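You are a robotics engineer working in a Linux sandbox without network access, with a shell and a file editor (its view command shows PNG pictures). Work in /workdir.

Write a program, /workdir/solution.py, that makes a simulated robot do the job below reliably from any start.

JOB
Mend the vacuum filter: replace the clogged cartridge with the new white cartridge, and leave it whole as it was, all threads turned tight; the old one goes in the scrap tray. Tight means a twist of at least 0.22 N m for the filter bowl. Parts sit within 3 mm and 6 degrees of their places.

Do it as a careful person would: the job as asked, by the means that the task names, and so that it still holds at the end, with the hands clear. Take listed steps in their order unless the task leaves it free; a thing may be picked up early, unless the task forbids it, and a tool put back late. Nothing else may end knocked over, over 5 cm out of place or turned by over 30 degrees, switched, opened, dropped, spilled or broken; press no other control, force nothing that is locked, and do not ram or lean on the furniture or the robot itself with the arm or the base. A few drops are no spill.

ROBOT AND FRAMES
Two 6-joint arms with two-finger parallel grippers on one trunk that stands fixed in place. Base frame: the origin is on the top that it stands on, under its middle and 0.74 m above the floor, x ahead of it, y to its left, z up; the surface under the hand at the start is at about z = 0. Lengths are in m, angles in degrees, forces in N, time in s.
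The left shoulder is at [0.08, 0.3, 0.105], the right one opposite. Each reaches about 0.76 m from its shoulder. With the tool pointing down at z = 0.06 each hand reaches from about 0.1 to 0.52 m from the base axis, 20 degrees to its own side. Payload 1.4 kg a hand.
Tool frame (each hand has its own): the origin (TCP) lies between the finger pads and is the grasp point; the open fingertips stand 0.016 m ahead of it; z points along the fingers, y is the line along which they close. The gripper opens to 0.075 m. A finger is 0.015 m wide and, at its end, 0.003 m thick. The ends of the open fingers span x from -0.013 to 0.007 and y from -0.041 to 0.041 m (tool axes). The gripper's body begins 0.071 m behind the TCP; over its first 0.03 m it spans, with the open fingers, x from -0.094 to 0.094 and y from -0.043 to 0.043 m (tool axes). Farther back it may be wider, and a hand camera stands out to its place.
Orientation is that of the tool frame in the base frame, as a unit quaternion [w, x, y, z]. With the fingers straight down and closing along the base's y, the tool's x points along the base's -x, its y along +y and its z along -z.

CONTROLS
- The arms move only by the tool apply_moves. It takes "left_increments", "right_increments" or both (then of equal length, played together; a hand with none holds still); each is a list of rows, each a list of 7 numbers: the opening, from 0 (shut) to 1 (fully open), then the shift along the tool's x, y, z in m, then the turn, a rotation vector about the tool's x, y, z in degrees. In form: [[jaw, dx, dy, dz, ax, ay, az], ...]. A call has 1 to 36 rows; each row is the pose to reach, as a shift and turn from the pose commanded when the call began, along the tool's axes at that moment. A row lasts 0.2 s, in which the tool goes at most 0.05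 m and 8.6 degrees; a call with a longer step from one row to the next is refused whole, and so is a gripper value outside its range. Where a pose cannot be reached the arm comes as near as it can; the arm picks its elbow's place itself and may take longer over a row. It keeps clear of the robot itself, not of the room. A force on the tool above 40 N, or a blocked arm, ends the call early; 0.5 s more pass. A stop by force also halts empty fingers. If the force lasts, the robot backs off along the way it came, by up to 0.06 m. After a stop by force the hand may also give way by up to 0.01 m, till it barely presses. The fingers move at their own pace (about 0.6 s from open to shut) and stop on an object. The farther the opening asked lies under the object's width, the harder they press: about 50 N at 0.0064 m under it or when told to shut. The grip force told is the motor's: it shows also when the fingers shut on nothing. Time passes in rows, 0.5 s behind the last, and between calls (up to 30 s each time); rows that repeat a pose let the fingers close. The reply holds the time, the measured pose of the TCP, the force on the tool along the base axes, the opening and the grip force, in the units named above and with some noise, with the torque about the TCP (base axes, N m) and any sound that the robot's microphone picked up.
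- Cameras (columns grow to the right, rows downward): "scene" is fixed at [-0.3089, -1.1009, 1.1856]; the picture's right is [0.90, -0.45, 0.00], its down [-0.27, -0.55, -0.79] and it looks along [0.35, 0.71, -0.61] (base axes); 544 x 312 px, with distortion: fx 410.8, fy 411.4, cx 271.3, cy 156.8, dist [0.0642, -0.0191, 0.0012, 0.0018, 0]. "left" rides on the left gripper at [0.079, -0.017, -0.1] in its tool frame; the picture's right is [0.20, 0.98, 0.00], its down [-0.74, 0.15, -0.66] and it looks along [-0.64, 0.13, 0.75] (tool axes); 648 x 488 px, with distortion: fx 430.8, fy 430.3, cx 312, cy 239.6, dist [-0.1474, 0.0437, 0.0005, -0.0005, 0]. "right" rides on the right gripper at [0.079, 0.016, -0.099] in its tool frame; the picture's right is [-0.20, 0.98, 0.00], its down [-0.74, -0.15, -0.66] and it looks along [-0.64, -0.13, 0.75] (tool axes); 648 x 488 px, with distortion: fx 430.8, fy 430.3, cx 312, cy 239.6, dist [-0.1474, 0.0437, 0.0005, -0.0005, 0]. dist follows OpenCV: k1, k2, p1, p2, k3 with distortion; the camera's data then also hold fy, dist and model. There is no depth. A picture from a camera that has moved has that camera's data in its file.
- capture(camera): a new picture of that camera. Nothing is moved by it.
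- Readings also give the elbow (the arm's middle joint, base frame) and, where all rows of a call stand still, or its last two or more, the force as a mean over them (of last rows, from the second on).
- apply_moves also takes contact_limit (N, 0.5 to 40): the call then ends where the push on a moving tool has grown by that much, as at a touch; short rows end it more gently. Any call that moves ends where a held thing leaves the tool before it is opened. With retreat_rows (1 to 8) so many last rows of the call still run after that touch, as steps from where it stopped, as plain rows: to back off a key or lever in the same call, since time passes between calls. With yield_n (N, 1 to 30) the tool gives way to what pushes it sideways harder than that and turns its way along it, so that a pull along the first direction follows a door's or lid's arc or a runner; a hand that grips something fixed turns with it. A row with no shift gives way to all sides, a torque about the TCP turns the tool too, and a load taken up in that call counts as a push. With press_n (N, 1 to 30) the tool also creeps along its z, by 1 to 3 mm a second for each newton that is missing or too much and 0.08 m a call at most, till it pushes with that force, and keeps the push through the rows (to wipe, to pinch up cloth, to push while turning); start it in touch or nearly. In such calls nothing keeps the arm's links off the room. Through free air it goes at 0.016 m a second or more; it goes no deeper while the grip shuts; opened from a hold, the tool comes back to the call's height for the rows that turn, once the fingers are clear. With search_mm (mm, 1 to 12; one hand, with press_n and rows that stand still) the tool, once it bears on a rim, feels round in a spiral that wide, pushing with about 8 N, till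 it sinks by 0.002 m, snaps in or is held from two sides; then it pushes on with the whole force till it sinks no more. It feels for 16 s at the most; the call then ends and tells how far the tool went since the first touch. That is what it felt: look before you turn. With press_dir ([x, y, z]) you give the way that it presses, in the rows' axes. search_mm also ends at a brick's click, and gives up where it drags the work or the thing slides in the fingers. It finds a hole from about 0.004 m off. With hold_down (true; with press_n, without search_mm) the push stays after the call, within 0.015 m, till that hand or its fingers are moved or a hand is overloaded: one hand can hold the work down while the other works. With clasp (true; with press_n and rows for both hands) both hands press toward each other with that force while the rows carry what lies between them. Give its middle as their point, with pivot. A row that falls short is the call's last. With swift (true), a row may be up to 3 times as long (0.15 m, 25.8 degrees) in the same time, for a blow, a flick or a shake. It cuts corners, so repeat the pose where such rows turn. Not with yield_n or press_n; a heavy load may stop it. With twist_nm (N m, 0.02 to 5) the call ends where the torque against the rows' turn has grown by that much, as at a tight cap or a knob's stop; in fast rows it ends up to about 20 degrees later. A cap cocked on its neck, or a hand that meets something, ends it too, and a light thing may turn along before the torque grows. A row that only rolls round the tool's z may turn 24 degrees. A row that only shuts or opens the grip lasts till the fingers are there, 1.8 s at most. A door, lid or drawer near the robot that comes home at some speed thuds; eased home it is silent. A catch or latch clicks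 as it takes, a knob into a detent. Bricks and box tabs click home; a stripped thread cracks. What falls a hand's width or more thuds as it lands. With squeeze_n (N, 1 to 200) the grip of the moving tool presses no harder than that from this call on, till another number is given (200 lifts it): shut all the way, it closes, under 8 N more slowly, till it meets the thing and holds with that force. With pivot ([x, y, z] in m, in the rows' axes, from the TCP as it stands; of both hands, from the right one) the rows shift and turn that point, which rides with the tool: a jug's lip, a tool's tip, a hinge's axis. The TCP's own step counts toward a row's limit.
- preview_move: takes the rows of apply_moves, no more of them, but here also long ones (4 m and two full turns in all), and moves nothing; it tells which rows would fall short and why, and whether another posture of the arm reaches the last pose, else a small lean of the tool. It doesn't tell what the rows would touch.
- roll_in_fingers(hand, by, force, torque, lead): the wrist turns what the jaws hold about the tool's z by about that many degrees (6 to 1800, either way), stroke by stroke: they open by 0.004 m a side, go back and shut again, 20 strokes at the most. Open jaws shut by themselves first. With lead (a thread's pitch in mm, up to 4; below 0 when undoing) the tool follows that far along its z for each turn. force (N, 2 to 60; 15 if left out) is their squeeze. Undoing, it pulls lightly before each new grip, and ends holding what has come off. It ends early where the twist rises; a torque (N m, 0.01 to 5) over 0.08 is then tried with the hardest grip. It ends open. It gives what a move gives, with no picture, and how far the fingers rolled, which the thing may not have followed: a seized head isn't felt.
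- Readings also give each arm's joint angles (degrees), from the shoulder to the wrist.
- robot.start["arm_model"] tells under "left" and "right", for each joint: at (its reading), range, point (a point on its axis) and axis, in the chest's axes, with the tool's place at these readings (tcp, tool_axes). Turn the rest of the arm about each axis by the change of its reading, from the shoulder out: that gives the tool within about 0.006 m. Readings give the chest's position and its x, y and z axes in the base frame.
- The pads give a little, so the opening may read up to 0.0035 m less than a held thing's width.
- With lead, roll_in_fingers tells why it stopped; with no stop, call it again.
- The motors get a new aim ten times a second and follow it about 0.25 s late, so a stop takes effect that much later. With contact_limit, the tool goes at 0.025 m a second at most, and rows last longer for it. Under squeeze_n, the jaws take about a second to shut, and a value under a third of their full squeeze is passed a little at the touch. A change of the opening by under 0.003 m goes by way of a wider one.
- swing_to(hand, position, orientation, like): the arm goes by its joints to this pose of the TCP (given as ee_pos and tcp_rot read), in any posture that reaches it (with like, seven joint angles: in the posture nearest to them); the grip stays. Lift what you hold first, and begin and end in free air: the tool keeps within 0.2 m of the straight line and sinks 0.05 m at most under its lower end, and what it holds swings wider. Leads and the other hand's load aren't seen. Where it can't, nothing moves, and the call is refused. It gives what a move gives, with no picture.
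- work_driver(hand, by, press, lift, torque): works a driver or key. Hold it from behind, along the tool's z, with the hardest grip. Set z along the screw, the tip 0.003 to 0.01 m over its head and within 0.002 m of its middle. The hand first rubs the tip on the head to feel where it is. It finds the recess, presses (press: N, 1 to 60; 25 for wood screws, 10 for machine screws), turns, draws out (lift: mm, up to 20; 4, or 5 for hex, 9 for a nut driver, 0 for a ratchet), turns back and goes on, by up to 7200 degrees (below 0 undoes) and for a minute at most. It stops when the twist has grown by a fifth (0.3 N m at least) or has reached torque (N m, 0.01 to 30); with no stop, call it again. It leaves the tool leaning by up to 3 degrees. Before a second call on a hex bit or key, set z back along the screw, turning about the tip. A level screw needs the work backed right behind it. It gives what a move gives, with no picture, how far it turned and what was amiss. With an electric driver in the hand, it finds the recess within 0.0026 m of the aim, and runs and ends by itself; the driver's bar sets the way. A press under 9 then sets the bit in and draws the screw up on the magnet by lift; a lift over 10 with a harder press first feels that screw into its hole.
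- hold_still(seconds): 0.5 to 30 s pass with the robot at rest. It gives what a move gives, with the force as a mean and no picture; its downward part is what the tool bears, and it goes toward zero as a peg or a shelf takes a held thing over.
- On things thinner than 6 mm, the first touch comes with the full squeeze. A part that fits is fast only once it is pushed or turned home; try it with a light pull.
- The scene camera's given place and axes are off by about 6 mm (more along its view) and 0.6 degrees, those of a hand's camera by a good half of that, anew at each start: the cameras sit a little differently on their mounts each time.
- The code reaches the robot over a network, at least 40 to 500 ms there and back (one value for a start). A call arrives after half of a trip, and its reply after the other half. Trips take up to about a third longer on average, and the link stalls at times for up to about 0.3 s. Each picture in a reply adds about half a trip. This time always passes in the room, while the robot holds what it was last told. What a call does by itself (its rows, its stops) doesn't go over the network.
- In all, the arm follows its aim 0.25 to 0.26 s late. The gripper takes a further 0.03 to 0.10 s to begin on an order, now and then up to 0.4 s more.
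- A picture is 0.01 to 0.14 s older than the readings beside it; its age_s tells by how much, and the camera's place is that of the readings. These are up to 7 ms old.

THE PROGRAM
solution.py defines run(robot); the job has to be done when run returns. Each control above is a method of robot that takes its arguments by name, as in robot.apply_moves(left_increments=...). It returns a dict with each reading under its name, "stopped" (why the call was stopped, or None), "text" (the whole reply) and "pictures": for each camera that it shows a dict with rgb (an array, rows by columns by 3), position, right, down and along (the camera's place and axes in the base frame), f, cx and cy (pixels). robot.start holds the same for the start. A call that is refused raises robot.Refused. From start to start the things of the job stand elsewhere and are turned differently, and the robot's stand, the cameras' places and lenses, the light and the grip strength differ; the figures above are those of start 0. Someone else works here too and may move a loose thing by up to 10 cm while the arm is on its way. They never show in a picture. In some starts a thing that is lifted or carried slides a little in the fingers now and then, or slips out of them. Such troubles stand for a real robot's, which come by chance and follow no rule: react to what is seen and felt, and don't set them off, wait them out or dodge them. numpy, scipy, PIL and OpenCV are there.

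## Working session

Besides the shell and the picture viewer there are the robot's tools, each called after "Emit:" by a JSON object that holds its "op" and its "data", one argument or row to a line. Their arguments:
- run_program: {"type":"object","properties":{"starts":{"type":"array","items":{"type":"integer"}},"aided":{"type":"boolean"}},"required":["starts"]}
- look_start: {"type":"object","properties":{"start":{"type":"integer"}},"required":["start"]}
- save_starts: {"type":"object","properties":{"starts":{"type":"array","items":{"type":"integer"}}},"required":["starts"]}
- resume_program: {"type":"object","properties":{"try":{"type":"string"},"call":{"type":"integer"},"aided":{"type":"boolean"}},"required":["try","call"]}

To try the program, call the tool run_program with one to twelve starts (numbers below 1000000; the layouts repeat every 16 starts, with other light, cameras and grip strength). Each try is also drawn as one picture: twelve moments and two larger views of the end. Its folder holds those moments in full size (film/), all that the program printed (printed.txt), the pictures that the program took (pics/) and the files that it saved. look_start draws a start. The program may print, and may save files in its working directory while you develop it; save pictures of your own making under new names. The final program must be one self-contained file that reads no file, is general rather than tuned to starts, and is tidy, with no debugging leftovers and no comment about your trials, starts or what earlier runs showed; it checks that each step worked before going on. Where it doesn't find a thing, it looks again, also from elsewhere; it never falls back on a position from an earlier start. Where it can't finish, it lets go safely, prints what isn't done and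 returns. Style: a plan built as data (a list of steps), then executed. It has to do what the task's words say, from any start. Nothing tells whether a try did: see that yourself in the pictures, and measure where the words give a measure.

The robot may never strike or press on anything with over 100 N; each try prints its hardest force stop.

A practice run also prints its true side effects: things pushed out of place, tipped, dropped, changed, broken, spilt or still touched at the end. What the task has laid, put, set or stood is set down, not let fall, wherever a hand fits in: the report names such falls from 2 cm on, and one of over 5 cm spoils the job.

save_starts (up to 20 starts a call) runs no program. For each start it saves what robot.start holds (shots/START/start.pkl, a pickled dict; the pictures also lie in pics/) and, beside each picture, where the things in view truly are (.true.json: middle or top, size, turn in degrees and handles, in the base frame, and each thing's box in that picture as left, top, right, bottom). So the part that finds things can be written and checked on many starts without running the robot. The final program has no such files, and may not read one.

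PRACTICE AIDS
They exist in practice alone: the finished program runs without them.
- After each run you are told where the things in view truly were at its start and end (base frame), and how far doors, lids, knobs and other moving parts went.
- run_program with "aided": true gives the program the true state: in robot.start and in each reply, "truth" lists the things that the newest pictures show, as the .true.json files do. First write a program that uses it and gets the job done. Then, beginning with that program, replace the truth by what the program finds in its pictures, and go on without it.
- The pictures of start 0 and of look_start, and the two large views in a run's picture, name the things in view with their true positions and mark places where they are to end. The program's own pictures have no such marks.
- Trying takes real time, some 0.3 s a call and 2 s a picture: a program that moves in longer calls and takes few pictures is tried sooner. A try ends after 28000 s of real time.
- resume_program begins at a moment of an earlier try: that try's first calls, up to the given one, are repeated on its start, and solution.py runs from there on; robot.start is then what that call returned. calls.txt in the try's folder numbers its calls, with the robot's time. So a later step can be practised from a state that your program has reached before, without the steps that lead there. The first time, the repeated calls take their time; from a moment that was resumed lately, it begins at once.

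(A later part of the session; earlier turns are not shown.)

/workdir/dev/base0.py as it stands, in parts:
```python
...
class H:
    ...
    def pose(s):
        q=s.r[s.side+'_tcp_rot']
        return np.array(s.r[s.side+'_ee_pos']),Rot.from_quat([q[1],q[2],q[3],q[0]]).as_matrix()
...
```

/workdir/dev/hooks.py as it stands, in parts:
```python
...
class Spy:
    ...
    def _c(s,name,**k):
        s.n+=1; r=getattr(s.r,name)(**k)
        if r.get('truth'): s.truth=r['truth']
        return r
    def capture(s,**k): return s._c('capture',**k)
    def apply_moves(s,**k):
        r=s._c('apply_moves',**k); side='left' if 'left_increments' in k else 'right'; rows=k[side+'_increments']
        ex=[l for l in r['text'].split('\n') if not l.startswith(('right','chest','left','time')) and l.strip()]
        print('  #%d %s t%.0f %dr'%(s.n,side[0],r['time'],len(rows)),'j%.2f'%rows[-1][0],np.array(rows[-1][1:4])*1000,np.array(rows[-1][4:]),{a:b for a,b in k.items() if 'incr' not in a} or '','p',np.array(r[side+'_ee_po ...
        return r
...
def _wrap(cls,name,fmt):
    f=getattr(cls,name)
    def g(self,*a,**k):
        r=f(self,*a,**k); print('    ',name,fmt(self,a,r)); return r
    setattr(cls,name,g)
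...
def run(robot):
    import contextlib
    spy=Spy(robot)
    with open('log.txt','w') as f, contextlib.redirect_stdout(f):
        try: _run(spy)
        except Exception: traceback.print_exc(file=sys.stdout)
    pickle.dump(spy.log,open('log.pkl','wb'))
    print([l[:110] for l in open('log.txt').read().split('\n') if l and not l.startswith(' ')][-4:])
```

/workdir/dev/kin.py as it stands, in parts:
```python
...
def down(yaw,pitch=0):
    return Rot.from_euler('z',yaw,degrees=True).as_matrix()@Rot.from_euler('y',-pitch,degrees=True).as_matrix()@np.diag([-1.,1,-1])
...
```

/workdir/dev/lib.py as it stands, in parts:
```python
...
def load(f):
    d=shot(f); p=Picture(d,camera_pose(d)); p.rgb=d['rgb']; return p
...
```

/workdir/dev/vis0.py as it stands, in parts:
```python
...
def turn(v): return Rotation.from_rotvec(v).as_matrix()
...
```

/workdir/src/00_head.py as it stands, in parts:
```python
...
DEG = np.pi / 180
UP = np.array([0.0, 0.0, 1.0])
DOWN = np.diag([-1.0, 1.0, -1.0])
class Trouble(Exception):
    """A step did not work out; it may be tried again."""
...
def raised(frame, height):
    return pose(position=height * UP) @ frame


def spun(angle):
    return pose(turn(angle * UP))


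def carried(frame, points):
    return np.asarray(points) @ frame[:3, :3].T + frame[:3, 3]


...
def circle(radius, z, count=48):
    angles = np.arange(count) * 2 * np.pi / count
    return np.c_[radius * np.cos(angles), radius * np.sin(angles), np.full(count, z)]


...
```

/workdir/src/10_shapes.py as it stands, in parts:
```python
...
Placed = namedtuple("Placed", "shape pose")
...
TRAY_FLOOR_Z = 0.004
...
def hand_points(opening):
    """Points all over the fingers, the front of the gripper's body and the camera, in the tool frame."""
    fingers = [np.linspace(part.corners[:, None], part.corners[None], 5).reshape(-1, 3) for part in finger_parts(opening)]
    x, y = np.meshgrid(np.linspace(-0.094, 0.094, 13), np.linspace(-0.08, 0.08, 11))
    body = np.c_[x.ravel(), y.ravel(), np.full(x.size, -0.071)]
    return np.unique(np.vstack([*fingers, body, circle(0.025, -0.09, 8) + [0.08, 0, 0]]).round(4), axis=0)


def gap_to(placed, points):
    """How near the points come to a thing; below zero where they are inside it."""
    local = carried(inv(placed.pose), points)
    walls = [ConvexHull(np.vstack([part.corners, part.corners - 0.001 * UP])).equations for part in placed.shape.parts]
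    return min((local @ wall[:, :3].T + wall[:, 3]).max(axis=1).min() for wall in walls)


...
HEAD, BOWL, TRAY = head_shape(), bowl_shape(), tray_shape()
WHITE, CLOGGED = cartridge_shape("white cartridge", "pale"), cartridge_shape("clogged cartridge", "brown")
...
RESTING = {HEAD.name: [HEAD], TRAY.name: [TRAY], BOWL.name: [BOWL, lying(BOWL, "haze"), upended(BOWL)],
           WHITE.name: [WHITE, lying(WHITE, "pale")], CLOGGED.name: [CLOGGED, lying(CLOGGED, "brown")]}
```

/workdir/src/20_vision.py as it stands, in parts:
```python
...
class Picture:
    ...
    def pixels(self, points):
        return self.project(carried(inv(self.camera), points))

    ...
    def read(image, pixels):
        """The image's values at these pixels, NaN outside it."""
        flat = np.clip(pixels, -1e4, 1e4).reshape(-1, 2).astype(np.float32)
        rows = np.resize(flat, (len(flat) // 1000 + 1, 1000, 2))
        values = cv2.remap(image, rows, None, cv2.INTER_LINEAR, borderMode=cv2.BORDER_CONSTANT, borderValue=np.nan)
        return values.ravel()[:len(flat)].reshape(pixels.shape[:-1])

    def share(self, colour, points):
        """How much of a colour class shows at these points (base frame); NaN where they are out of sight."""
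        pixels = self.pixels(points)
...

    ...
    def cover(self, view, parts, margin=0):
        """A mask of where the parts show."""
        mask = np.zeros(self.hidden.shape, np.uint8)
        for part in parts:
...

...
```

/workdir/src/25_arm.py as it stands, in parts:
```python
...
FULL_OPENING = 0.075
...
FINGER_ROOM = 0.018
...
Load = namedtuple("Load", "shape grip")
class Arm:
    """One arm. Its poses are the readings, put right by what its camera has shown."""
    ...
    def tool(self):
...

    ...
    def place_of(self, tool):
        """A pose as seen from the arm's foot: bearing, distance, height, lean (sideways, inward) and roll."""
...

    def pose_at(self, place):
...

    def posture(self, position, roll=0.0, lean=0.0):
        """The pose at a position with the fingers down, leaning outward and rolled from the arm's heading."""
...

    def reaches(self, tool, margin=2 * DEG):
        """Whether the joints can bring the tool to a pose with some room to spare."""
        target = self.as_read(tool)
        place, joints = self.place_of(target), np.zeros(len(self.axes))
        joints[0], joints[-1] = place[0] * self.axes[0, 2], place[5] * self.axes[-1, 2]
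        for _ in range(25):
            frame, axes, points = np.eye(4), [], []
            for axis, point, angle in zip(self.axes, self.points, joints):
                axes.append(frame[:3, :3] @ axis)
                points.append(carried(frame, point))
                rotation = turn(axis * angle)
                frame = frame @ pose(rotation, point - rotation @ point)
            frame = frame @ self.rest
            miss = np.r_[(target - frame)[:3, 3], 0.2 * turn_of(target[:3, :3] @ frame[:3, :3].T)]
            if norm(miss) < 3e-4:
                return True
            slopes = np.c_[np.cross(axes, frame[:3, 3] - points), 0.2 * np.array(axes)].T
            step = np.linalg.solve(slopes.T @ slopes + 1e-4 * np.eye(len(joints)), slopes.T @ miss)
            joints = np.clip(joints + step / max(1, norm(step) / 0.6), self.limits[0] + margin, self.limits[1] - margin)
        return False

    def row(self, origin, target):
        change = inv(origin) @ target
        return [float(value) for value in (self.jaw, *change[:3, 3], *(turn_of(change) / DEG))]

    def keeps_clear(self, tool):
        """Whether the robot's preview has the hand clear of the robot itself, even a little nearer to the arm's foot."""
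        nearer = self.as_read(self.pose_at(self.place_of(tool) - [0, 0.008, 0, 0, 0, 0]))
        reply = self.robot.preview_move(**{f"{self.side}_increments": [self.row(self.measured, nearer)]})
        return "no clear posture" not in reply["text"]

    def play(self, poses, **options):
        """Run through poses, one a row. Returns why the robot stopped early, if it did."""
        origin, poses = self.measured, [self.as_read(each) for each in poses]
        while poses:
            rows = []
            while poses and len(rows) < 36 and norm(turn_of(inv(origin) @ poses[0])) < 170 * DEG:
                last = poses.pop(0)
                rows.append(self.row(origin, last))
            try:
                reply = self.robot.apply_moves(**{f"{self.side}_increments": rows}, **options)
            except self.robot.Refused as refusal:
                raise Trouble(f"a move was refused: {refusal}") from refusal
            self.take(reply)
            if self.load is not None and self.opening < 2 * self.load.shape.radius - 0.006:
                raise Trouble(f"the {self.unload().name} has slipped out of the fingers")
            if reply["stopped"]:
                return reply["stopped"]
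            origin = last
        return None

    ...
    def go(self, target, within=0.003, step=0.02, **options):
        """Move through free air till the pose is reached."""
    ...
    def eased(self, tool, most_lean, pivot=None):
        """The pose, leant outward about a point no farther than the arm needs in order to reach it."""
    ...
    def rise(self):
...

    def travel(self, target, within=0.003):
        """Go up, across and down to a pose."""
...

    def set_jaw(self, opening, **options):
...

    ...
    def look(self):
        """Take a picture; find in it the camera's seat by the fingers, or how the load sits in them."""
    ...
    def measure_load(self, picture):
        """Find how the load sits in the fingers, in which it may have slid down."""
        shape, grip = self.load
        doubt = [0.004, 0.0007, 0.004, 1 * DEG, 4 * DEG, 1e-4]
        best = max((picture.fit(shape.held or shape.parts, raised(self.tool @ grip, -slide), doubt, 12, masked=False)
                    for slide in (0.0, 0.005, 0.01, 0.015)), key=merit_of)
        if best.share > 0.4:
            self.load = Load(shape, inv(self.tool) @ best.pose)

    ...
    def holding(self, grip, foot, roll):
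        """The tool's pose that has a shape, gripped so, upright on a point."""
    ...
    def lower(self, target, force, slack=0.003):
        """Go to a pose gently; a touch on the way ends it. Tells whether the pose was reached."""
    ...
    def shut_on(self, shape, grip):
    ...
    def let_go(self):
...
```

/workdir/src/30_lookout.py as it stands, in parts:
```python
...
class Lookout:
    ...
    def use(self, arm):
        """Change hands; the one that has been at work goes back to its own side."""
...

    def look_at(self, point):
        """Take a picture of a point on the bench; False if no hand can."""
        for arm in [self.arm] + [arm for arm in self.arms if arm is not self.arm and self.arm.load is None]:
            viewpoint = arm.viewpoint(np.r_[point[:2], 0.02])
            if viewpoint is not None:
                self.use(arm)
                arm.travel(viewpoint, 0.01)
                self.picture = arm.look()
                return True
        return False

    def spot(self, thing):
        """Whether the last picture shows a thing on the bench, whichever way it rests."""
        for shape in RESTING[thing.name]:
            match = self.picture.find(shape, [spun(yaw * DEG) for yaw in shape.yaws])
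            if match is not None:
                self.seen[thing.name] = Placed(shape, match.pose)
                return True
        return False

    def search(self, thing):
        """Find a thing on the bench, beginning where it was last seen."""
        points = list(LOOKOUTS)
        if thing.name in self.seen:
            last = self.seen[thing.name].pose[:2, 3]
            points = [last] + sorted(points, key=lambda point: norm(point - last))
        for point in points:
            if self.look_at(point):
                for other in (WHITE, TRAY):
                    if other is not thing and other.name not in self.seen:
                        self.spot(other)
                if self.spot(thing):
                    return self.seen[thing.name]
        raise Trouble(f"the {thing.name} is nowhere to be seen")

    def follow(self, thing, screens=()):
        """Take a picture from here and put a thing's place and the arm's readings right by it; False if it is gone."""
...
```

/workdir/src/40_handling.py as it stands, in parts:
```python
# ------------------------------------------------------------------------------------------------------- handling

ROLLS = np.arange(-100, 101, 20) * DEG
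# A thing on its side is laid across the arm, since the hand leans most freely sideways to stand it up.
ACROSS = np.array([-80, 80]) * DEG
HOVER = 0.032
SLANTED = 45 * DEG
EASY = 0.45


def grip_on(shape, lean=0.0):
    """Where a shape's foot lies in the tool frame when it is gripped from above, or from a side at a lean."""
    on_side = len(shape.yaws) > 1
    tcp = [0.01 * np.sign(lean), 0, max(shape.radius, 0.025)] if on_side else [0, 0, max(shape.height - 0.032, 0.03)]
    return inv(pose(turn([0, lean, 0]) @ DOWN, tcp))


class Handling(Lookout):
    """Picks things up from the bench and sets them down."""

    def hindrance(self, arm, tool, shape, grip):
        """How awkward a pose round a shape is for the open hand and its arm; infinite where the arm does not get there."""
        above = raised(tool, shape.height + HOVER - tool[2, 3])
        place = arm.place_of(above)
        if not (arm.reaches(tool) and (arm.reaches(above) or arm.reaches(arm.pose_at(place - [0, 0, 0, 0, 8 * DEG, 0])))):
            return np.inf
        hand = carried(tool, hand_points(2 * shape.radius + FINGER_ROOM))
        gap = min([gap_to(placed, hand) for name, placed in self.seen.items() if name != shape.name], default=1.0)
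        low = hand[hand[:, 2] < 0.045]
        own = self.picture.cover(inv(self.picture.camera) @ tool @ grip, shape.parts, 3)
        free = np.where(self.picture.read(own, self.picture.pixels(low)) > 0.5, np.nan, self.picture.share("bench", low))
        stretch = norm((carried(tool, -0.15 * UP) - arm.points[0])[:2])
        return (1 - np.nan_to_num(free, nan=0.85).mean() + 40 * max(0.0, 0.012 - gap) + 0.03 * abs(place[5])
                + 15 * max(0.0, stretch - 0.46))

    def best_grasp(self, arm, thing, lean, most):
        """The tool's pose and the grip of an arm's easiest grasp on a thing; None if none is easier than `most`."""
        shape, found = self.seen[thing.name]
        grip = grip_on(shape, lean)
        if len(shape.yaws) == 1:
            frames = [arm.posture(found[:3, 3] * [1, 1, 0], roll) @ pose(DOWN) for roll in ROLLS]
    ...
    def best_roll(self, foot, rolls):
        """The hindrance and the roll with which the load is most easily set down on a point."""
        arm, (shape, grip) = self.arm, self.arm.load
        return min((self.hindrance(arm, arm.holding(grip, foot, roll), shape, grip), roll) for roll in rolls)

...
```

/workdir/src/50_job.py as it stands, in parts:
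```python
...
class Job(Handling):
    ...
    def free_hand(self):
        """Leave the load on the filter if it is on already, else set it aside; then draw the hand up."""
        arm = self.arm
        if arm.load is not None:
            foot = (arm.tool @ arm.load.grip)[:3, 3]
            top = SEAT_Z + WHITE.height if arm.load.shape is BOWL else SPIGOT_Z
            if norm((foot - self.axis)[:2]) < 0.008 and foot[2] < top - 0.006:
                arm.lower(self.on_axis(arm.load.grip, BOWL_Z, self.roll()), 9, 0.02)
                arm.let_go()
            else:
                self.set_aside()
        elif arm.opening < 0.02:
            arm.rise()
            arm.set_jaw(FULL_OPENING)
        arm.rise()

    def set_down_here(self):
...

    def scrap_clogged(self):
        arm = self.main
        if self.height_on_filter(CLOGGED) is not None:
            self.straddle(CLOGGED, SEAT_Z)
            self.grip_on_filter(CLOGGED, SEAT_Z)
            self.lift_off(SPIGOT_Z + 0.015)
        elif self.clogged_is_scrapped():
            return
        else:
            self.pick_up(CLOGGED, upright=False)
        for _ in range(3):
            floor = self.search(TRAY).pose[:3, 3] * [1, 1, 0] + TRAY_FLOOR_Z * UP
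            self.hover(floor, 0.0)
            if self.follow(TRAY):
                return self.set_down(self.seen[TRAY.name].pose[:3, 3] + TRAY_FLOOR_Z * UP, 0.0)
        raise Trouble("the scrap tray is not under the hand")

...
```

View /workdir/dev/o.png

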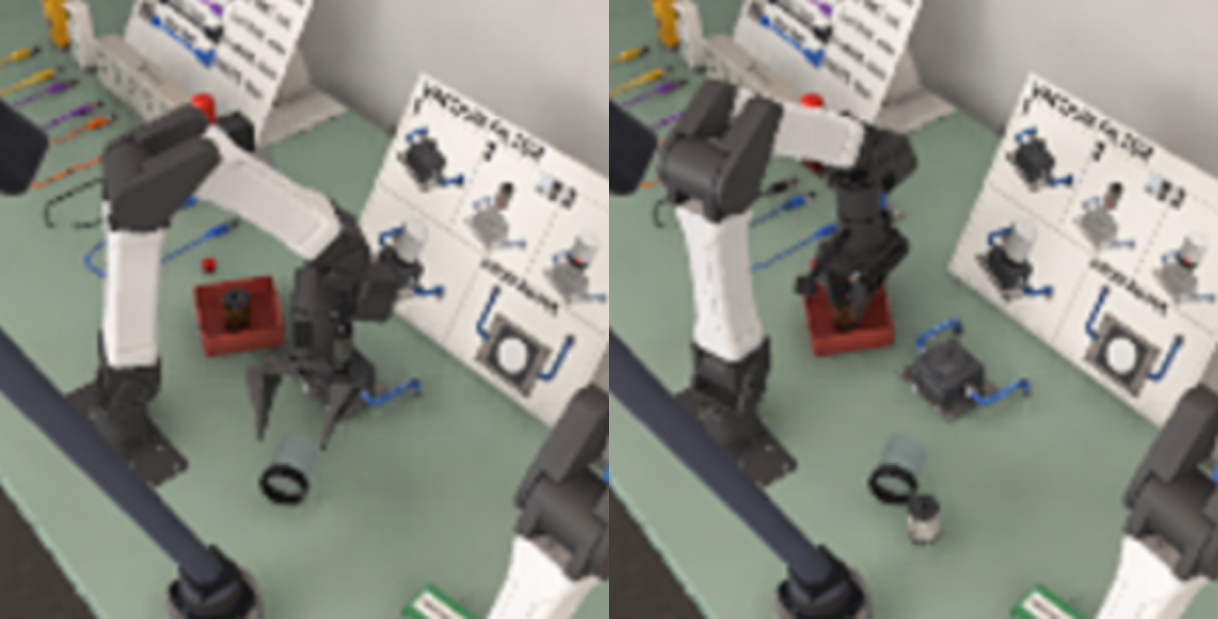

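```bash
cd /workdir && python - <<'E'
def sub(f,a,b):
    s=open(f).read(); assert s.count(a)==1,(f,a,s.count(a)); open(f,'w').write(s.replace(a,b))
f='src/25_arm.py'
sub(f,'''    def reaches(self, tool, margin=2 * DEG):
        """Whether the joints can bring the tool to a pose with some room to spare."""
''','''    def wrist_at(self, tool, margin=2 * DEG):
        """Points along the wrist with the tool at a pose; None if the joints do not get there with room to spare."""
''')
sub(f,'''                return True
            slopes''','''                motor = points[-2] + np.outer([-0.04, 0.0, 0.03], axes[-2])
                return np.vstack([points[-3], motor, points[-1], points[-1] - 0.04 * axes[-1]])
            slopes''')
sub(f,'''self.limits[1] - margin)
        return False
''','''self.limits[1] - margin)
        return None

    def reaches(self, tool, margin=2 * DEG):
        return self.wrist_at(tool, margin) is not None
''')
sub(f,'''        return "no clear posture" not in reply["text"]''','''        return "no clear posture" not in reply["text"] or "other arm" in reply["text"]''')
sub(f,'''            if self.load is not None and self.opening < 2 * self.load.shape.radius - 0.006:
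''','''            if self.load is not None and (self.opening < 2 * self.load.shape.radius - 0.006
                                          or "left the tool" in (reply["stopped"] or "")):
''')
sub(f,"best.share > 0.4","best.share > 0.3")

f='src/30_lookout.py'
s=open(f).read()
old=s[s.index('    def look_at'):s.index('    def spot')]
s=s.replace(old,'''    def look_at(self, point):
        """Take a picture of a point on the bench; False if the hand cannot."""
        viewpoint = self.arm.viewpoint(np.r_[point[:2], 0.02])
        if viewpoint is not None:
            self.arm.travel(viewpoint, 0.01)
            self.picture = self.arm.look()
        return viewpoint is not None

''')
s=s.replace('''        for point in points:
            if self.look_at(point):
''','''        spare = [arm for arm in self.arms if arm is not self.arm and self.arm.load is None]
        for arm, point in product([self.arm] + spare, points):
            self.use(arm)
            if self.look_at(point):
''')
open(f,'w').write(s)

open('src/40_handling.py','w').write('''
# ------------------------------------------------------------------------------------------------------- handling

ROLLS = np.arange(-100, 101, 20) * DEG
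HOVER = 0.032
SLANTED = 45 * DEG
WRIST_RADIUS = 0.05
EASY, FEASIBLE = 0.45, 1.0
# A hold is a pose of the tool and the pose of a shape in the tool frame.
Hold = namedtuple("Hold", "tool grip")


def on_side(shape):
    return len(shape.yaws) > 1


def grip_on(shape, lean=0.0):
    """Where a shape's foot lies in the tool frame when it is gripped from above, or from a side at a lean."""
    tcp = [0.01 * np.sign(lean), 0, max(shape.radius, 0.025)] if on_side(shape) else [0, 0, max(shape.height - 0.032, 0.03)]
    return inv(pose(turn([0, lean, 0]) @ DOWN, tcp))


class Handling(Lookout):
    """Picks things up from the bench and sets them down."""

    def __init__(self, robot):
        super().__init__(robot)
        self.missed = []

    def hindrance(self, arm, shape, hold):
        """How awkward a hold is for the open hand and its arm; infinite where the arm does not get there."""
        place = arm.place_of(raised(hold.tool, shape.height + HOVER - hold.tool[2, 3]))
        wrist = arm.wrist_at(hold.tool)
        if wrist is None or not any(arm.reaches(arm.pose_at(place - [0, 0, 0, 0, lean, 0])) for lean in (0, 8 * DEG)):
            return np.inf
        others = [placed for name, placed in self.seen.items() if name != shape.name]
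        if min(gap_to(placed, wrist) for placed in others) < WRIST_RADIUS:
            return np.inf
        hand = carried(hold.tool, hand_points(2 * shape.radius + FINGER_ROOM))
        gap = min(gap_to(placed, hand) for placed in others)
        low = hand[hand[:, 2] < 0.045]
        own = self.picture.cover(inv(self.picture.camera) @ hold.tool @ hold.grip, shape.parts, 3)
        free = np.where(self.picture.read(own, self.picture.pixels(low)) > 0.5, np.nan, self.picture.share("bench", low))
        under_wrist = np.nan_to_num(1 - self.picture.share("bench", wrist * [1, 1, 0])) * (wrist[:, 2] < 0.14)
        stretch = norm((wrist[0] - arm.points[0])[:2])
        misses = sum(norm((hold.tool - tool)[:3] * [0.1, 0.1, 0.1, 1]) < 0.04 for tool in self.missed)
        return (1 - np.nan_to_num(free, nan=0.85).mean() + 40 * max(0.0, 0.012 - gap) + under_wrist.mean()
                + 0.03 * abs(place[5]) + 15 * max(0.0, stretch - 0.48) + 0.35 * misses)

    def easiest(self, arm, shape, holds, most):
        """Those of some holds that are less awkward than `most` and clear of the robot itself, the easiest first."""
        hindrances = np.array([self.hindrance(arm, shape, hold) for hold in holds])
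        return (holds[i] for i in hindrances.argsort() if hindrances[i] < most and arm.keeps_clear(holds[i].tool))

    def best_grasp(self, arm, placed, lean, most):
        """An arm's easiest hold, at a lean, on a thing that rests on the bench; None if it has none."""
        shape, foot = placed.shape, placed.pose[:3, 3] * [1, 1, 0]
        if on_side(shape):
            yaw = np.arctan2(placed.pose[1, 0], placed.pose[0, 0])
            frames = [pose(position=foot) @ spun(yaw + end) for end in ((0,) if shape.name == BOWL.name else (0, np.pi))]
        else:
            frames = [arm.posture(foot, roll) @ pose(DOWN) for roll in ROLLS]
        # A leaning hand keeps its camera on the upper side, from where it sees the thing against the bench.
        grips = [grip for grip in (grip_on(shape, lean), spun(np.pi) @ grip_on(shape, lean)) if inv(grip)[2, 0] > -0.1]
        holds = [Hold(frame @ inv(grip), grip) for frame, grip in product(frames, grips)]
        return next(self.easiest(arm, shape, holds, most), None)

    def get_round(self, thing, hold):
        """Bring the open fingers down round a thing, guided by the camera. Returns the thing's pose."""
        arm, shape = self.arm, self.seen[thing.name].shape
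        self.seen[thing.name] = Placed(shape, hold.tool @ hold.grip)
        arm.set_jaw(2 * shape.radius + FINGER_ROOM)
        arm.travel(arm.eased(raised(hold.tool, shape.height + HOVER - hold.tool[2, 3]), 20 * DEG))
        for _ in range(5):
            if not self.follow(thing):
                raise Trouble(f"the {thing.name} is no longer where it was")
            found = self.seen[thing.name].pose
            target = arm.eased(found @ inv(hold.grip), 6 * DEG)
            if norm((inv(arm.tool) @ target)[:3, 3] * [1, 1, 0.6]) < 0.002:
                return found
            if arm.tool[2, 3] > shape.height + 0.016:
                arm.go(arm.eased(raised(target, shape.height + 0.02 - target[2, 3]), 12 * DEG), 0.002)
            if not arm.lower(target, 12):
                raise Trouble(f"something is in the way of the fingers beside the {thing.name}")
        raise Trouble(f"the fingers do not get round the {thing.name}")

    def take(self, thing, hold):
        """Grip a thing and lift it. A hold that fails is noted, so that another one is preferred next time."""
        arm = self.arm
        self.missed.append(hold.tool)
        found = self.get_round(thing, hold)
        grip = inv(arm.tool) @ found
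        grip[1, 3] = 0.0
        arm.shut_on(self.seen[thing.name].shape, grip)
        self.missed.clear()
        arm.go(arm.eased(raised(arm.tool, 0.04), 12 * DEG), 0.01, 0.01)
        self.picture = arm.look()

    def pick_up(self, thing, upright=True):
        """Get a thing from the bench into the main hand; it is first stood up or moved to a better place if need be."""
        for _ in range(8):
            placed, ways = self.search(thing), RESTING[thing.name]
            fallen = upright and placed.shape is not thing
            arms = sorted({self.arm, *self.arms} if self.arm is self.main else {self.arm}, key=lambda arm: arm is not self.main)
            choices = [(EASY, SLANTED, arms[0])] * fallen + list(product((EASY, FEASIBLE), (0.0, SLANTED, -SLANTED), arms))
            for most, lean, arm in choices:
                hold = self.best_grasp(arm, placed, lean, most)
                if hold is not None:
                    break
            else:
                raise Trouble(f"the {thing.name} is out of reach")
            if arm is not self.arm:
                self.use(arm)
                continue
            self.take(thing, hold)
            if arm is self.main and not fallen and not lean:
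                return
            if fallen and lean > 0:
                righted = ways[[way is placed.shape for way in ways].index(True) - 1]
                arm.load = Load(righted, arm.load.grip @ placed.shape.body @ inv(righted.body))
            self.set_aside()
            self.use(self.main)
        raise Trouble(f"the {thing.name} cannot be got hold of")

    def hover(self, rest):
        """Carry the load over the pose in which it is to rest."""
        self.arm.travel(self.arm.eased(raised(rest @ inv(self.arm.load.grip), 0.05), 20 * DEG))

    def set_down(self, rest):
        """Lower the load from over a pose till it rests there, let go and draw the hand up."""
        arm, foot = self.arm, rest[:3, 3]
        target = rest @ inv(arm.load.grip)
        arm.go(arm.eased(raised(target, 0.018), 8 * DEG, foot), step=0.01)
        if not arm.lower(arm.eased(raised(target, -0.01), 6 * DEG, foot), 9, 0.022):
            raise Trouble(f"something is in the way under the {arm.load.shape.name}")
        clear = arm.load.shape.height + HOVER + foot[2]
        arm.let_go()
        arm.go(arm.eased(raised(arm.tool, clear - arm.tool[2, 3]), 20 * DEG), 0.008)

    def free_places(self):
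        """Places that the last picture shows to be clear all round, the best first."""
        x, y = np.meshgrid(np.arange(0.17, 0.4, 0.02), np.arange(-0.15, 0.3, 0.02))
        places = np.c_[x.ravel(), y.ravel(), np.zeros(x.size)]
        for arm in {self.arm, self.main}:
            distance = norm((places - arm.points[0])[:, :2], axis=1)
            places = places[(distance > 0.19) & (distance < (0.38 if self.arm is self.main else 0.42))]
        around = np.vstack([circle(radius, 0.0, int(500 * radius)) for radius in np.arange(0.006, 0.06, 0.008)])
        taken = np.nan_to_num(1 - self.picture.share("bench", places[:, None] + around), nan=0.03).mean(axis=1)
        cost = taken + 0.02 * norm(places - self.axis, axis=1)
        for name, placed in self.seen.items():
            if name != self.arm.load.shape.name:
                cost += 0.6 * np.maximum(0.15 - norm((places - placed.pose[:3, 3])[:, :2], axis=1), 0)
        chosen = []
        for index in cost.argsort():
            if taken[index] < 0.022 and all(norm(places[index] - other) > 0.035 for other in chosen):
                chosen.append(places[index])
        return chosen[:6]

    def set_aside(self):
        """Set the load down on a free place; a thing on its side is laid so that the main hand can stand it up."""
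        arm, (shape, grip) = self.arm, self.arm.load
        for point in [(0.2, 0.04), (0.28, -0.04), (0.2, -0.08)] + [(0.3, 0.1), (0.28, 0.24)] * (arm is self.main):
            for place in self.free_places() if self.look_at(point) else []:
                holds = [Hold(arm.holding(arm.load.grip, place, roll), arm.load.grip) for roll in ROLLS]
                for hold in self.easiest(arm, shape, holds, EASY):
                    rest = hold.tool @ hold.grip
                    if not on_side(shape) or self.best_grasp(self.main, Placed(shape, rest), SLANTED, 0.7 * EASY):
                        self.hover(rest)
                        self.picture = arm.look()
                        return self.set_down(rest)
        raise Trouble("there is no free place on the bench")
'''.replace("arm, (shape, grip) = self.arm, self.arm.load\n        for point","arm, shape = self.arm, self.arm.load.shape\n        for point"))

f='src/50_job.py'
sub(f,'''            floor = self.search(TRAY).pose[:3, 3] * [1, 1, 0] + TRAY_FLOOR_Z * UP
            self.hover(floor, 0.0)
            if self.follow(TRAY):
                return self.set_down(self.seen[TRAY.name].pose[:3, 3] + TRAY_FLOOR_Z * UP, 0.0)
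''','''            self.search(TRAY)
            self.hover(self.in_tray())
            if self.follow(TRAY):
                return self.set_down(self.in_tray())
''')
sub(f,'''    def scrap_clogged(self):
        arm = self.main
''','''    def in_tray(self):
        """The pose in which the load is to rest in the middle of the scrap tray."""
        grip, floor = self.arm.load.grip, self.seen[TRAY.name].pose[:3, 3] * [1, 1, 0] + TRAY_FLOOR_Z * UP
        return self.arm.holding(grip, floor, 0.0) @ grip

    def scrap_clogged(self):
''')
sub(f,'''        elif arm.opening < 0.02:
            arm.rise()
            arm.set_jaw(FULL_OPENING)
        arm.rise()
''','''        elif arm.jaw == 0:
            arm.set_jaw(arm.opening + FINGER_ROOM)
        arm.rise()
        arm.set_jaw(FULL_OPENING)
''')
f='dev/hooks.py'
s=open(f).read()
import re
s=re.sub(r"_wrap\(Job,'best_grasp'.*\n","_wrap(Job,'best_grasp',lambda s,a,r:'%s lean %.0f most %.2f'%(a[0].side,a[2]/DEG,a[3])+(' None' if r is None else ' cost %.2f place %s'%(s.hindrance(a[0],a[1].shape,r),a[0].place_of(r[0])/[DEG,.001,.001,DEG,DEG,DEG])))\n",s)
s=re.sub(r"_wrap\(Job,'best_roll'.*\n","_wrap(Job,'hover',lambda s,a,r:'%s %s'%(a[0][:3,3]*1000,s.arm.place_of(s.arm.tool)/[DEG,.001,.001,DEG,DEG,DEG]))\n",s)
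s=s.replace("    def apply_moves(s,**k):","    def preview_move(s,**k):\n        r=s._c('preview_move',**k)\n        if 'every row' not in r['text']: print('     preview',r['text'][:150])\n        return r\n    def apply_moves(s,**k):")
s=s.replace("print([l[:110] for l in open('log.txt').read().split('\\n') if l and not l.startswith(' ')][-4:])","T=open('log.txt').read(); print([l.split(': ')[-1][:60] for l in T.split('\\n') if l and not l.startswith(' ')][-8:],'leant',T.count('leant'))")
open(f,'w').write(s)
E
dev/mk.sh "{1:(3,30)}" 0; cat > dev/t17.py <<'E'
exec(open('dev/lib.py').read())
class R: pass
r=R(); r.start=pickle.load(open('shots/12/start.pkl','rb'))
arm=Arm(r,'left',{})
for r_ in (.3,.4,.44,.46,.48):
  for roll in (0,60,100):
    w=arm.wrist_at(arm.pose_at([-.7,r_,.03,0,0,roll*DEG])); print(r_,roll,None if w is None else round(norm((w[0]-arm.points[0])[:2]),3),end='; ')
  print()
w=arm.wrist_at(arm.pose_at([-59.5*DEG,.227,.06,-44*DEG,-9*DEG,102*DEG])); print(w*1000, gap_to(Placed(WHITE,pose(position=[.318,.199,.052])),w))
E
python dev/t17.py
```

```text
1313 solution.py
0.3 0 0.344; 0.3 60 0.324; 0.3 100 0.296; 
0.4 0 0.444; 0.4 60 0.424; 0.4 100 0.395; 
0.44 0 0.484; 0.44 60 0.463; 0.44 100 0.435; 
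0.46 0 None; 0.46 60 0.483; 0.46 100 0.454; 
0.48 0 None; 0.48 60 None; 0.48 100 0.474; 
[[311.8 192.9 215. ]
 [285.  204.3 147. ]
 [319.  189.8 131.5]
 [344.4 179.  119.9]
 [266.9 187.4 121.8]
 [245.9 168.5  93.4]] 0.02006637953715363
```

```bash
cd /workdir; ls; ls src dev; wc -l src/*.py; cat build.sh; cat dev/mk.sh
```

```text
__pycache__
build.sh
dev
pics
runs
shots
solution.py
src
start0
dev:
ba.py
ba2.py
base0.py
cam.py
drop.py
drop_.py
fing.py
g.sh
hooks.py
ins.py
kin.py
lg.sh
lib.py
mk.sh
mont.py
o.png
probe.py
shapefit.py
t1.py
t10.py
t11.py
t12.py
t13.py
t14.py
t15.py
t16.py
t17.py
t2.py
t3.py
t4.py
t5.py
t6.py
t7.py
t8.py
t9.py
v.sh
vis0.py

src:
00_head.py
10_shapes.py
20_vision.py
25_arm.py
30_lookout.py
40_handling.py
50_job.py
   90 src/00_head.py
  127 src/10_shapes.py
  192 src/20_vision.py
  256 src/25_arm.py
  111 src/30_lookout.py
  171 src/40_handling.py
  275 src/50_job.py
 1222 total
#!/bin/bash
cd /workdir
cat src/*.py > solution.py
for f in "$@"; do cat dev/$f.py >> solution.py; done
python -m py_compile solution.py && wc -l solution.py
#!/bin/bash
# mk.sh "{1:(2,20)}" seed
cd /workdir; sed "s/__STEPS__/$1/; s/__SEED__/${2:-0}/" dev/drop.py > dev/drop_.py; ./build.sh hooks drop_
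```

```bash
cd /workdir; cat src/00_head.py src/10_shapes.py
```

```text
"""Mend the vacuum filter: bowl off, clogged cartridge into the scrap tray, white cartridge on, bowl back and tight.

Lengths are in metres and angles in radians unless a name says otherwise. A pose is a 4 x 4 matrix. The arm's
readings are some degrees and millimetres off, so every grasp and every fit is guided by the hand's camera, in whose
pictures the outlines of the parts are matched to models of their shape.
"""
from collections import namedtuple
from itertools import product

import cv2
import numpy as np
from numpy.linalg import inv, norm
from scipy.spatial import ConvexHull
from scipy.spatial.transform import Rotation

DEG = np.pi / 180
UP = np.array([0.0, 0.0, 1.0])
DOWN = np.diag([-1.0, 1.0, -1.0])


class Trouble(Exception):
    """A step did not work out; it may be tried again."""


# ------------------------------------------------------------------------------------------------------- geometry

def turn(vector):
    return cv2.Rodrigues(np.array(vector, float))[0]


def turn_of(matrix):
    return Rotation.from_matrix(matrix[:3, :3]).as_rotvec()


def nearest_rotation(matrix):
    left, _, right = np.linalg.svd(matrix)
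    return left @ right


def pose(rotation=np.eye(3), position=(0.0, 0.0, 0.0)):
    result = np.eye(4)
    result[:3, :3], result[:3, 3] = rotation, position
    return result


def raised(frame, height):
    return pose(position=height * UP) @ frame


def spun(angle):
    return pose(turn(angle * UP))


def carried(frame, points):
    return np.asarray(points) @ frame[:3, :3].T + frame[:3, 3]


def unit(vector):
    return vector / max(norm(vector), 1e-12)


def swing(source, target):
    """The shortest turn, as a vector, that takes one direction into another."""
    axis = np.cross(source, target)
    return unit(axis) * np.arctan2(norm(axis), np.dot(source, target))


def tilt_of(frame):
    return norm(swing(frame[:3, 2], UP))


def circle(radius, z, count=48):
    angles = np.arange(count) * 2 * np.pi / count
    return np.c_[radius * np.cos(angles), radius * np.sin(angles), np.full(count, z)]


def cylinder(radius, low, high, count=48):
    return np.vstack([circle(radius, low, count), circle(radius, high, count)])


def tube(start, end, radius):
    along = np.subtract(end, start)
    return cylinder(radius, 0, norm(along), 20) @ turn(swing(UP, unit(along + 1e-9))).T + start


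def rounded(half_x, half_y, corner):
    """A box's corners, each replaced by the given points."""
    return np.vstack([corner + [i * half_x, j * half_y, 0] for i in (-1, 1) for j in (-1, 1)])


# --------------------------------------------------------------------------------------------------------- shapes

# A part is convex. Its outline is sought by cues: (colour channel, the step in it from inside to outside).
# `seen` tells where: "clear" of the shape's other parts, "all" round, or on the "near" or "far" side of a disc.
Part = namedtuple("Part", "corners cues seen", defaults=((), "clear"))
# A shape is a thing in one of the ways that it can rest. Probes are points that show a certain colour class wherever
# it is seen from; `yaws` are the turns at which it looks different; `body` is the thing's upright frame within it;
# `held` are the parts to go by when it is in the hand, if they differ.
Shape = namedtuple("Shape", "name parts probes radius height yaws body held", defaults=([0], np.eye(4), None))
Placed = namedtuple("Placed", "shape pose")

ON_BENCH = (("green", 0.2),)
DARK = (("light", 0.05),)

SEAT_Z = 0.052
SPIGOT_Z = 0.072
BOWL_Z = 0.040
TRAY_FLOOR_Z = 0.004
PITCH = 0.002


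def head_shape():
    """The filter's head: plate, block, boss and the two hoses, which run along its x."""
    dome = np.vstack([circle(0.0045 * np.cos(a), 0.036 + 0.0045 * np.sin(a), 16) for a in np.linspace(0, 1.5, 5)])
    parts = [Part(rounded(0.0418, 0.0548, np.array([[0, 0, 0.0045]])), ON_BENCH),
             Part(rounded(0.0287, 0.0314, np.vstack([dome, circle(0.0045, 0.005, 16)])), ON_BENCH),
             Part(cylinder(0.024, BOWL_Z, SEAT_Z)), Part(cylinder(0.007, SEAT_Z, SPIGOT_Z, 12))]
    hose, sine, cosine = [], np.sin(np.linspace(0, np.pi / 2, 4)), np.cos(np.linspace(0, np.pi / 2, 4))
    for side in (-1, 1):
        path = np.vstack([[0, 0.049, 0.0226],
                          np.c_[0.0102 * (1 - cosine), 0.0617 + 0.0102 * sine, np.full(4, 0.0226)],
                          np.c_[0.0603 + 0.0102 * sine, np.full(4, 0.0719), 0.0124 + 0.0102 * cosine],
                          [0.0705, 0.0719, 0.005]]) * [1, side, 1]
        parts += [Part(tube(a, b, 0.00363), (("blue", -0.2),)) for a, b in zip(path, path[1:])]
        parts += [Part(tube([0, side * 0.036, 0.0226], [0, side * 0.05, 0.0226], 0.009)),
                  Part(cylinder(0.008, 0, 0.005, 12) + [0.0705, side * 0.0719, 0])]
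        hose += list(np.linspace(path[3], path[6], 7))
    block = np.vstack([rounded(0.025, 0.028, np.array([[0, 0, 0.012], [0, 0, 0.035]])), circle(0.015, 0.02, 6)])
    probes = [("blue", np.array(hose)), ("grey", block), ("bench", circle(0.092, 0.0, 14))]
    return Shape("filter", parts, probes, 0.1, SPIGOT_Z, range(0, 360, 12))


def cartridge_shape(name, colour):
    """A pleated tube between two dark caps."""
    radius, height = 0.018, 0.048
    foot = Part(cylinder(0.0178, 0.0004, 0.0054), DARK)
    top = Part(cylinder(0.0178, 0.0446, 0.0478), DARK + (("red", 0.08),) * (colour == "brown"), "all")
    pleats = Part(cylinder(0.0172, 0.0054, 0.0446), ON_BENCH)
    around = np.vstack([circle(0.026, z, 10) for z in (0.0, height)])
    body = np.vstack([circle(0.01, z, 4) for z in (0.008, 0.016, 0.024)])
    probes = [("dark", circle(0.012, height, 8)), (colour, body), ("bench", around)]
    # Over the dark boss the foot's own outline is lost, but the lower end of clean pleats stands out.
    held = [foot._replace(cues=ON_BENCH + (("light", 0.4),)), top, pleats,
            Part(circle(0.0172, 0.0055), (("filled", -0.3),), "near")]
    return Shape(name, [foot, top, pleats], probes, radius, height, held=held if colour == "pale" else None)


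def bowl_shape():
    radius, height, ring = 0.027, 0.068, 0.0153
    glass = np.vstack([cylinder(0.0263, ring, height - 0.001), circle(0.0256, height)])
    parts = [Part(cylinder(0.0276, 0.0019, ring), DARK, "all"),
             Part(circle(0.0263, 0.0169), (("light", -0.06),), "near"),
             Part(circle(0.024, 0.0014), (("light", -0.06),), "far"),
             Part(glass, (("green", 0.1), ("light", -0.04)))]
    around = np.vstack([circle(0.038, z, 10) for z in (0.0, height)])
    probes = [("dark", circle(0.026, 0.007, 12)), ("haze", circle(0.015, height, 8)), ("bench", around)]
    return Shape("bowl", parts, probes, radius, height)


def tray_shape():
    corner = np.vstack([circle(0.0082, z, 24) for z in (0.003, 0.0342)])
    floor = np.vstack([rounded(w, w, np.array([[0, 0, 0.02]])) for w in (0.015, 0.035, 0.047)])
    return Shape("scrap tray", [Part(rounded(0.0465, 0.0465, corner), (("red", -0.15),))],
                 [("red", floor), ("bench", circle(0.088, 0.018, 12))], 0.075, 0.035, range(0, 90, 15))


def finger_parts(opening):
    """The two fingers in the tool frame."""
    tip = np.array([[0.007, 0, 0.0151], [0.007, 0.002, 0.0151], [-0.0063, 0, 0.0151], [-0.0063, 0.002, 0.0151]])
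    knee = np.array([[0.007, 0, -0.0127], [0.007, 0.0069, -0.0127], [-0.0274, 0, -0.0127]])
    root = np.array([[0.007, 0, -0.05], [0.007, 0.0225, -0.05], [-0.0434, 0, -0.05]])
    base = root * [1, 1.3, 1] - 0.03 * UP
    return [Part((np.vstack(corners) + [0, opening / 2, 0]) * [1, side, 1], cues) for side in (-1, 1)
            for corners, cues in (((tip, knee), DARK), ((knee, root), DARK), ((root, base), ()))]


def hand_points(opening):
    """Points all over the fingers, the front of the gripper's body and the camera, in the tool frame."""
    fingers = [np.linspace(part.corners[:, None], part.corners[None], 5).reshape(-1, 3) for part in finger_parts(opening)]
    x, y = np.meshgrid(np.linspace(-0.094, 0.094, 13), np.linspace(-0.08, 0.08, 11))
    body = np.c_[x.ravel(), y.ravel(), np.full(x.size, -0.071)]
    return np.unique(np.vstack([*fingers, body, circle(0.025, -0.09, 8) + [0.08, 0, 0]]).round(4), axis=0)


def gap_to(placed, points):
    """How near the points come to a thing; below zero where they are inside it."""
    local = carried(inv(placed.pose), points)
    walls = [ConvexHull(np.vstack([part.corners, part.corners - 0.001 * UP])).equations for part in placed.shape.parts]
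    return min((local @ wall[:, :3].T + wall[:, 3]).max(axis=1).min() for wall in walls)


def toppled(shape, body, height, yaws, probes):
    parts = [part._replace(corners=carried(body, part.corners)) for part in shape.parts if part.seen in ("clear", "all")]
    return Shape(shape.name, parts, probes, shape.radius, height, yaws, body)


def lying(shape, colour):
    """A round thing on its side, its top toward x."""
    half, radius = shape.height / 2, shape.radius
    body = pose(turn([0, 90 * DEG, 0]), [-half, 0, radius])
    middle = np.array([[x, y, 1.6 * radius] for x in (-0.4 * half, 0, 0.4 * half) for y in (-radius / 2, 0, radius / 2)])
    around = np.array([[x, y, radius] for x in (-half, 0, half) for y in (-radius - 0.012, radius + 0.012)])
    end = carried(body, circle(0.8 * radius, 0.002, 10))
    return toppled(shape, body, 2 * radius, range(0, 360, 15), [(colour, middle), ("bench", around), ("dark", end)])


def upended(shape):
    body = pose(DOWN, shape.height * UP)
    return toppled(shape, body, shape.height, [0], [(colour, carried(body, probes)) for colour, probes in shape.probes])


HEAD, BOWL, TRAY = head_shape(), bowl_shape(), tray_shape()
WHITE, CLOGGED = cartridge_shape("white cartridge", "pale"), cartridge_shape("clogged cartridge", "brown")
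# The ways in which each thing can rest; each is a quarter turn farther from upright than the one before it.
RESTING = {HEAD.name: [HEAD], TRAY.name: [TRAY], BOWL.name: [BOWL, lying(BOWL, "haze"), upended(BOWL)],
           WHITE.name: [WHITE, lying(WHITE, "pale")], CLOGGED.name: [CLOGGED, lying(CLOGGED, "brown")]}
```

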